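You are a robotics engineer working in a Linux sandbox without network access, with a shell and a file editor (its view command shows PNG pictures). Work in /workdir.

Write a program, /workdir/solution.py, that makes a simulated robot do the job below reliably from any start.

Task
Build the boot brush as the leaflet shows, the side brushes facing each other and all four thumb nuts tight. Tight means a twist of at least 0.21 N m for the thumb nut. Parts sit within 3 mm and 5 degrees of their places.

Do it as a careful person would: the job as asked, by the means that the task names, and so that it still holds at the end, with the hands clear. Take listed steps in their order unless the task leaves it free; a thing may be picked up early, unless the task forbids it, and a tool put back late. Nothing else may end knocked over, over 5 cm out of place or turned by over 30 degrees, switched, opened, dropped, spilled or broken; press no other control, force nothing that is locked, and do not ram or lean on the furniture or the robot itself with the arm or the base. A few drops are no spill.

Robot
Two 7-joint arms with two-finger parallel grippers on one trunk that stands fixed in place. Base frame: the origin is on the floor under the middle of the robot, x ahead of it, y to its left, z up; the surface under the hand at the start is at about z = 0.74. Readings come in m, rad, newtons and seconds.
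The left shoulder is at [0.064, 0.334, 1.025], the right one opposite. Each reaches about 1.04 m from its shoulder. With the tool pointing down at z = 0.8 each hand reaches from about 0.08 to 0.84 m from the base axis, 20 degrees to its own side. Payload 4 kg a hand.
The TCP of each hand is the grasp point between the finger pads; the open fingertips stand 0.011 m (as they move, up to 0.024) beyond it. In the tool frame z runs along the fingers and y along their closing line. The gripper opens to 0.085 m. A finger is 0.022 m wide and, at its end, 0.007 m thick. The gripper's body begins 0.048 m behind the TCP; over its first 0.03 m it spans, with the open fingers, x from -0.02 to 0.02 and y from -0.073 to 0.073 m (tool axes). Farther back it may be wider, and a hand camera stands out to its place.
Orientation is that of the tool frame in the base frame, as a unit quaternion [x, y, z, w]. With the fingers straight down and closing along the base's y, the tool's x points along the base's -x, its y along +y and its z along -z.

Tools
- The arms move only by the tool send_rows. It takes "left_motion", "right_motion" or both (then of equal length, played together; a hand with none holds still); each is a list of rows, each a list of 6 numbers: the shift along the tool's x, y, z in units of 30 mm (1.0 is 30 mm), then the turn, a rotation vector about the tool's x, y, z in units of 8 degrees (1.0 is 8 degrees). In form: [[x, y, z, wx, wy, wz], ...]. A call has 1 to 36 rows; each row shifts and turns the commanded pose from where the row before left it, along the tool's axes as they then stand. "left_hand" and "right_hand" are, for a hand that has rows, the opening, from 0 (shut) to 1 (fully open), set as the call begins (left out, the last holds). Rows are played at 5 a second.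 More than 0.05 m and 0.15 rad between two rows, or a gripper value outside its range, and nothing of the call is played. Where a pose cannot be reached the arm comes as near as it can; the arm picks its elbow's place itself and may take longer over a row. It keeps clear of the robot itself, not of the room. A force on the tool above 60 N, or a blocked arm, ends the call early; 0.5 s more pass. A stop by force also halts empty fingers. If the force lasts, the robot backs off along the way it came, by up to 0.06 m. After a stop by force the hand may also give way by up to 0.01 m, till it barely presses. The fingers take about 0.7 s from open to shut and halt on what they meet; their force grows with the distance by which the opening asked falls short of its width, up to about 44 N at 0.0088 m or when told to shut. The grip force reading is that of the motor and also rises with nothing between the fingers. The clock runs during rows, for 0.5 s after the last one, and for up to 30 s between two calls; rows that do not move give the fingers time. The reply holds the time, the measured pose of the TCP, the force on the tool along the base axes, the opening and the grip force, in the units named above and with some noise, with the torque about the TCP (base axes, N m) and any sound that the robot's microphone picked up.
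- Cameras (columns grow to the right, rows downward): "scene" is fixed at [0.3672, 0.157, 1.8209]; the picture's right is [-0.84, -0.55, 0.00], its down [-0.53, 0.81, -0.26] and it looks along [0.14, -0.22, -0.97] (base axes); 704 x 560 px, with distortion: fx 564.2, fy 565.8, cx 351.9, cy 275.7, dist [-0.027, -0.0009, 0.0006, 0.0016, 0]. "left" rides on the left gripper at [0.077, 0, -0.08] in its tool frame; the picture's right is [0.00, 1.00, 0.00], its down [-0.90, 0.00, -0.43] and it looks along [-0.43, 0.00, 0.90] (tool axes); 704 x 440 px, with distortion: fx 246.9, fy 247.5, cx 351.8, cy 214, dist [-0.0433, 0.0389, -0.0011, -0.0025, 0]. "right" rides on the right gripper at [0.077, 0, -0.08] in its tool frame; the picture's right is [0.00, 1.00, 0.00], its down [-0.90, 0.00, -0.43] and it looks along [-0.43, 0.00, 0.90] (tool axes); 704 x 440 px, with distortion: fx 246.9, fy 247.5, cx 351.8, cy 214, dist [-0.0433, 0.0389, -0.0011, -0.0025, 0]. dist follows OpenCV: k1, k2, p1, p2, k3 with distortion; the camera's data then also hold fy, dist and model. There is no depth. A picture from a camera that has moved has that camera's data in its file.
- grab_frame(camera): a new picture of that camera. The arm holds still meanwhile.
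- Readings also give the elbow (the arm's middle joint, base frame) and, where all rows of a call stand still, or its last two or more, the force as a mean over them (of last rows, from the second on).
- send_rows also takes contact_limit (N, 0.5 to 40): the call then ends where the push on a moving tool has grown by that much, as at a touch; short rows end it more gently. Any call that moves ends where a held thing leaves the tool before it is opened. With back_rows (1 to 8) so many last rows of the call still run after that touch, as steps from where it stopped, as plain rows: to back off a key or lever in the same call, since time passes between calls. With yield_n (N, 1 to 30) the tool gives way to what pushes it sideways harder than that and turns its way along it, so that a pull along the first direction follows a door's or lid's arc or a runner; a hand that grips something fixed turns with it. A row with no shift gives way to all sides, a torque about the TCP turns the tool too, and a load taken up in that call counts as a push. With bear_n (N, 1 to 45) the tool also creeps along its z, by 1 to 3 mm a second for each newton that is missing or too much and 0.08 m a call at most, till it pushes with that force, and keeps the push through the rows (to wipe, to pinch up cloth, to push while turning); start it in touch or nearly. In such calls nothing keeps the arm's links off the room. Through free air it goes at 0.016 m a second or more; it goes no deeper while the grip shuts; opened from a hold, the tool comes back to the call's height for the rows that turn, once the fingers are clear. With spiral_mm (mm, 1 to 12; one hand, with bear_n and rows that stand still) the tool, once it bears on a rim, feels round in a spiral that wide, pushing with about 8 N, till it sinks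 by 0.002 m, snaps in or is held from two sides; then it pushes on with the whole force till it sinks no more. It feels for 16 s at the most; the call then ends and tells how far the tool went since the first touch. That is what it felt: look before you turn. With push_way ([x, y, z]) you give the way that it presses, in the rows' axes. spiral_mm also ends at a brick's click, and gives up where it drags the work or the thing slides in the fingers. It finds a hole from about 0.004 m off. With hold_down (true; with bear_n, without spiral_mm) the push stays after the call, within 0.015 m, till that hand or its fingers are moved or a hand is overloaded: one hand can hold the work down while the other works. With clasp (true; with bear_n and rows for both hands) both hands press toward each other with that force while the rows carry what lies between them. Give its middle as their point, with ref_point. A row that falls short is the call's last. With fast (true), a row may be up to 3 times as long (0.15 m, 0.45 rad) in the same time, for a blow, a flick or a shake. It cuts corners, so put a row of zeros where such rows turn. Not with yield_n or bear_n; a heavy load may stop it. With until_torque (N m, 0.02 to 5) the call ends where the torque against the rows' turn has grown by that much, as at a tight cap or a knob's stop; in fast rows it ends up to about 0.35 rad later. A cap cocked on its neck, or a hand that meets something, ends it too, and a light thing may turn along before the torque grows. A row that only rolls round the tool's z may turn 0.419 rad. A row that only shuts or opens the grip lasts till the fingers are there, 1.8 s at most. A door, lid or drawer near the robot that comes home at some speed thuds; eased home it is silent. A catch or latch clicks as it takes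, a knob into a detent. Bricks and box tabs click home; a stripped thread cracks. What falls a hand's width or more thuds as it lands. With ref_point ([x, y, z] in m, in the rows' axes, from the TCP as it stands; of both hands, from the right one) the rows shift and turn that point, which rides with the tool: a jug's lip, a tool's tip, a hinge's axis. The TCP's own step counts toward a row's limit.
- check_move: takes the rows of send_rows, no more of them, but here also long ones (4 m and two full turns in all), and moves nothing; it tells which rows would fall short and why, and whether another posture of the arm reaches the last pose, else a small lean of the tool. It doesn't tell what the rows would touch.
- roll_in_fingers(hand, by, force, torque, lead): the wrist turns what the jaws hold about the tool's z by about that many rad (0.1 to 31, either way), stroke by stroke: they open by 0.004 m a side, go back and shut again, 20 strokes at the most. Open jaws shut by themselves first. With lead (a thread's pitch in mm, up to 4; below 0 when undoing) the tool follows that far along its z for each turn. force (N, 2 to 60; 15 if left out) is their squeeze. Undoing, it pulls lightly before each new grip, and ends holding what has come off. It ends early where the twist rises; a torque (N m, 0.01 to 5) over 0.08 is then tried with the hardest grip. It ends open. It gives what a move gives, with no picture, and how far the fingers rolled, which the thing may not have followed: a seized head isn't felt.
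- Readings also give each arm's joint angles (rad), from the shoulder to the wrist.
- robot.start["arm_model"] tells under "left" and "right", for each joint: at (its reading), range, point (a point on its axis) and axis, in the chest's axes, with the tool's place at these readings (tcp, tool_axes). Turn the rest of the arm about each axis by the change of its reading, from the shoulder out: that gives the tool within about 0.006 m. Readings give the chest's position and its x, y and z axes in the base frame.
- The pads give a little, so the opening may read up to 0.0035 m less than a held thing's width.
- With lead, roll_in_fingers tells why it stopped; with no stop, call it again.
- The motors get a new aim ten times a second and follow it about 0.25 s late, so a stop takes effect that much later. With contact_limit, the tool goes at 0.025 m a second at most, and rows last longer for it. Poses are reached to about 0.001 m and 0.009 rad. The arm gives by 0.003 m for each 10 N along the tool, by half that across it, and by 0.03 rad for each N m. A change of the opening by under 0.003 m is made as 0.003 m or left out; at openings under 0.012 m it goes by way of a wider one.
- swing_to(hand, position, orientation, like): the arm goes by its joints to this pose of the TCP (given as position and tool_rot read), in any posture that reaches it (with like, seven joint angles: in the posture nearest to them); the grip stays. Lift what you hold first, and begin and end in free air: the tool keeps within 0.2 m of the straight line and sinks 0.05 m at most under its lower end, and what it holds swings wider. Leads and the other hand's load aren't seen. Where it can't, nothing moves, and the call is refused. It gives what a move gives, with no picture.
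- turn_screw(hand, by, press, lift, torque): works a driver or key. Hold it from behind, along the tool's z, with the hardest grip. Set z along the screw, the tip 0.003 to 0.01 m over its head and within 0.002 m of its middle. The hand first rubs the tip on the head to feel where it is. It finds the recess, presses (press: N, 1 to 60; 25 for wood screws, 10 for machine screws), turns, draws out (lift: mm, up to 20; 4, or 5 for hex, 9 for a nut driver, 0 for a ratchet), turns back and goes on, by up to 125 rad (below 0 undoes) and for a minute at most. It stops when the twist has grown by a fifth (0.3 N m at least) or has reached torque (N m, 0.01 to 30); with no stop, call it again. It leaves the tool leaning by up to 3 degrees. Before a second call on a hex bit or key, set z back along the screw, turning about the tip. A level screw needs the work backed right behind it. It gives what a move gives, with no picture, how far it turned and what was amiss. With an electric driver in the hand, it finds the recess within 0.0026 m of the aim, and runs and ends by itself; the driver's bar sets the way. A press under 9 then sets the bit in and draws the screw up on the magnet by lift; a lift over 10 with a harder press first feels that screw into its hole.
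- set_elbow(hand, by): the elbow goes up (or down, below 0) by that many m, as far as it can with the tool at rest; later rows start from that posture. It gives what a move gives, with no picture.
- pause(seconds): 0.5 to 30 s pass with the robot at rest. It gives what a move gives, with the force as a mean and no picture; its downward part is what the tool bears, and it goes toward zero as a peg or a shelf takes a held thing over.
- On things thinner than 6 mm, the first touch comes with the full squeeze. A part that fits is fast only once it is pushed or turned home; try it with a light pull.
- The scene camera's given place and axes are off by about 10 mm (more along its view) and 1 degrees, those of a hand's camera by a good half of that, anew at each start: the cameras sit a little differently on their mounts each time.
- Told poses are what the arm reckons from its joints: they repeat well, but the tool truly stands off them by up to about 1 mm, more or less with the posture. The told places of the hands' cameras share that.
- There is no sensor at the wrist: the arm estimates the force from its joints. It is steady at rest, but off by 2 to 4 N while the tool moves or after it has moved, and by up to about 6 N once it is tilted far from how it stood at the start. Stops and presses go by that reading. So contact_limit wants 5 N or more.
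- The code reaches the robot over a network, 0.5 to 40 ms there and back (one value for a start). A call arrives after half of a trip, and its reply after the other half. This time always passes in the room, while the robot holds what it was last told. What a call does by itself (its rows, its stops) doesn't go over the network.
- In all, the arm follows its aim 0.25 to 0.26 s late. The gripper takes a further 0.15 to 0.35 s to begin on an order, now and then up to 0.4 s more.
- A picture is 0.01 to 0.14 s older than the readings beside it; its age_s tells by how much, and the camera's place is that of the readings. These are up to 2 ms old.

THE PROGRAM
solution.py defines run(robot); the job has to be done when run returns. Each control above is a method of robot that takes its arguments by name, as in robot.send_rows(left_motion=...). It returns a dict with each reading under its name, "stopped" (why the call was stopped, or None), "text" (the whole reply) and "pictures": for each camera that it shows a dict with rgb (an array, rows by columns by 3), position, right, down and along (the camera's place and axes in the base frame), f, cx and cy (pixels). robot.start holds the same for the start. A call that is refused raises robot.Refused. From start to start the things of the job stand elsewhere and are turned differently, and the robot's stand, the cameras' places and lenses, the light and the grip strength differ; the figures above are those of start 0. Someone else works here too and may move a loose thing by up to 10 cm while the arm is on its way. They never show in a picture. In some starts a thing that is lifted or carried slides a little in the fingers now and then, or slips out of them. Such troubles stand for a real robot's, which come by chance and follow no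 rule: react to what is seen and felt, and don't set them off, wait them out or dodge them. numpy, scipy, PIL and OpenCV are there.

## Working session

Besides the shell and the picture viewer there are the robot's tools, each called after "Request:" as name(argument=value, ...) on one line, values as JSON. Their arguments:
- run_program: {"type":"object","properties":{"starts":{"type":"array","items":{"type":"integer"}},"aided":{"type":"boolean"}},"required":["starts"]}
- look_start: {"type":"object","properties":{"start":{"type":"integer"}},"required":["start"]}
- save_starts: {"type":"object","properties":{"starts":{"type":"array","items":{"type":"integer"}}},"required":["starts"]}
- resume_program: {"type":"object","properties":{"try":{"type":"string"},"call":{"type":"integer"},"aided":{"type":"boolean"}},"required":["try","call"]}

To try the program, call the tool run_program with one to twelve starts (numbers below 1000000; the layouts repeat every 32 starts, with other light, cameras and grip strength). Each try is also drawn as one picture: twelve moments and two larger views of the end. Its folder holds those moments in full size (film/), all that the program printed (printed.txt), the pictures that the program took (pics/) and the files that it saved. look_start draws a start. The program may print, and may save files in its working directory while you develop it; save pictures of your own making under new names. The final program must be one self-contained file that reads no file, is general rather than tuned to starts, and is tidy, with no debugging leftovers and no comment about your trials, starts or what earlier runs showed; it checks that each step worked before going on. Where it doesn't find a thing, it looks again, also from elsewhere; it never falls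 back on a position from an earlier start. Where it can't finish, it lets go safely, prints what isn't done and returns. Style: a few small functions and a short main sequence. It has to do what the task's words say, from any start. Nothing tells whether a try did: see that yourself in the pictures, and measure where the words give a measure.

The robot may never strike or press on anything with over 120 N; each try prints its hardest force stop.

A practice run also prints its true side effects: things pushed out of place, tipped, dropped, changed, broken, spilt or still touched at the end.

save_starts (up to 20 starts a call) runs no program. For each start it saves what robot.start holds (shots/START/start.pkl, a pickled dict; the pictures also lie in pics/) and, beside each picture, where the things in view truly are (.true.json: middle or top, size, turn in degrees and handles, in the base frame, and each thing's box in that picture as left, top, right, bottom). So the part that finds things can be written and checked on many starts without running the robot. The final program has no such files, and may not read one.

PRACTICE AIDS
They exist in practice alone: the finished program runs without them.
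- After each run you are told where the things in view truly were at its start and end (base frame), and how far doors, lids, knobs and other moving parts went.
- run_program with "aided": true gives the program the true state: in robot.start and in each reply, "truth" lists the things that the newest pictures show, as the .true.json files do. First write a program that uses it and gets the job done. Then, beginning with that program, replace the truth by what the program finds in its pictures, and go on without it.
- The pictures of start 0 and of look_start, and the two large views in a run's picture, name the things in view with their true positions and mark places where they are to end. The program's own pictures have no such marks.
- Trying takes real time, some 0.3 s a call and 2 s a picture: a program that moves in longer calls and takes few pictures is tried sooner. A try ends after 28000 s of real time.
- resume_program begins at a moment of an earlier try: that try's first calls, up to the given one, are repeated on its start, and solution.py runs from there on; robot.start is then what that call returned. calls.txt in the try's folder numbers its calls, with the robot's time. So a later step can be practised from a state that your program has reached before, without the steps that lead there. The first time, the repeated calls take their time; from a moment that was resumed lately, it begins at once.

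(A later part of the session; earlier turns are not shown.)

View /workdir/runs/044_start418/film.png

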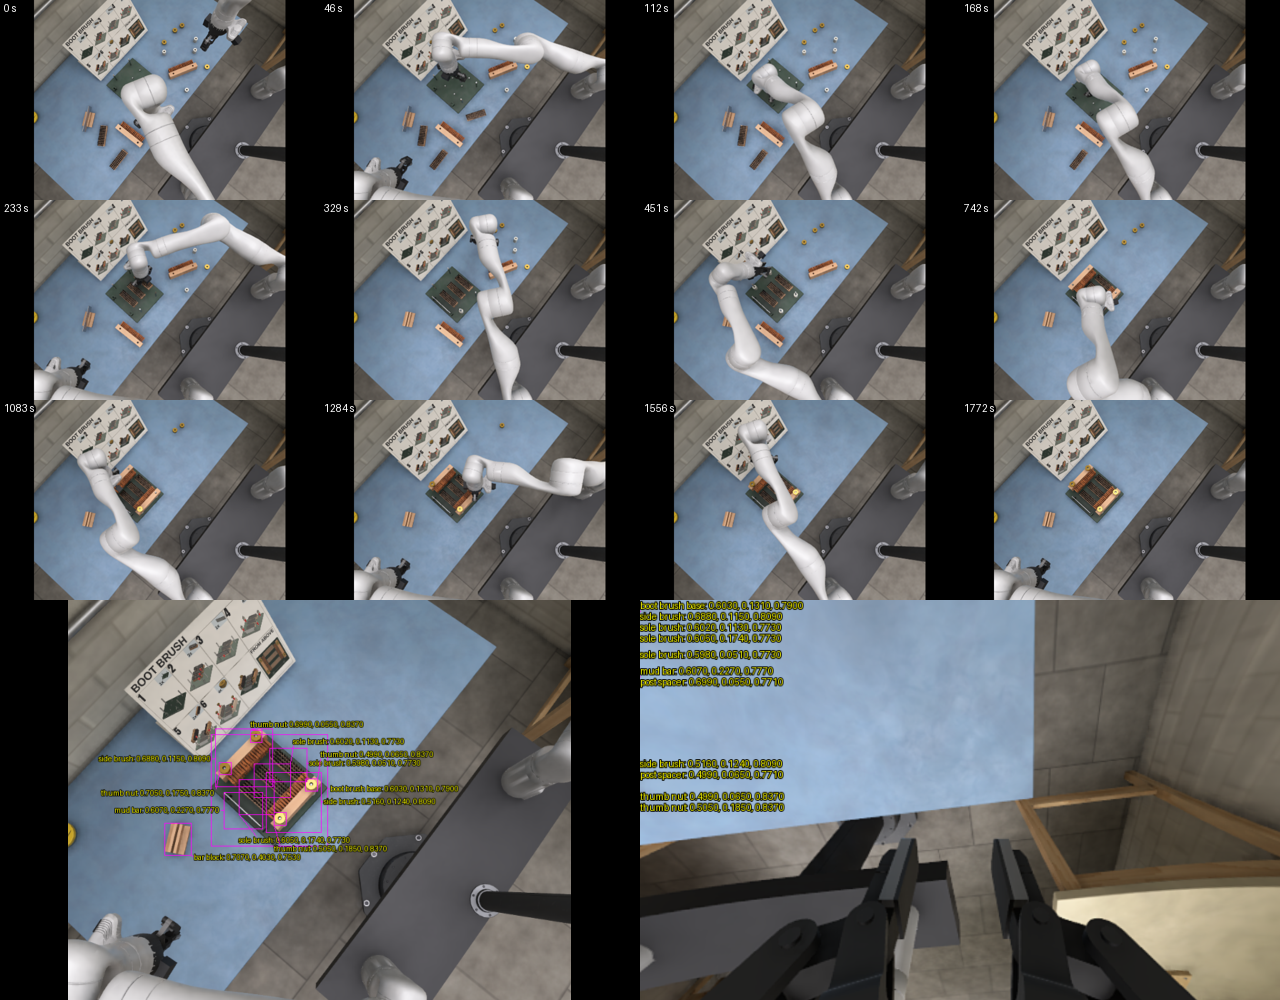

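```bash
cd /workdir; for s in 412 413 414 415 416 417 418 419 420 421 422 423; do echo -n "$s: "; awk '{t=$2; if ($4=="roll_in_fingers") {printf "%s%.0f", (prev=="roll_in_fingers"?"+":"  "), t-pt}; pt=t; prev=$4}' runs/044_start$s/calls.txt; echo; done; ls runs/044_start418/film runs/044_start418/pics | tail -40; grep -c . runs/044_start423/calls.txt
```

```text
412:   65+61+65  65+60+66  64+61+66  62+61+64
413:   65+60+54  64+60+64  66+60+63  64+60+63
414:   65+60+64  63+60+64  62+60+66  63+59+64
415:   64+73+50  65+60+63  65+60+64  66+60+65+52
416:   64+59+52  64+59+66+72+40  65+60+66  65+61+60+21
417:   64+60+66+33  65+60+69+43  63+59+60  64+60+79+12
418:   64+61+66+12  63+61+67+30  64+60+55  63+59+64
419:   64+59+54  64+60+65  63+72+40  63+59+66+12
420:   66+60+65  64+60+63  64+60+52  64+73+40
421:   66+61+55  66+61+66  64+60+63  64+60+63
422:   64+60+53  64+61+64  64+60+54  63+73+52
423:   64+60+67  64+60+61+81  65+60+66  65+59+64+74+72+49
449_right.json
449_right.png
457_right.json
457_right.png
459_right.json
459_right.png
462_right.json
462_right.png
471_left.json
471_left.png
474_right.json
474_right.png
476_right.json
476_right.png
478_right.json
478_right.png
480_right.json
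480_right.png
483_left.json
483_left.png
487_left.json
487_left.png
508_right.json
508_right.png
511_left.json
511_left.png
514_left.json
514_left.png
520_left.json
520_left.png
522_left.json
522_left.png
529_left.json
529_left.png
535_left.json
535_left.png
537_left.json
537_left.png
545_left.json
545_left.png
366
```

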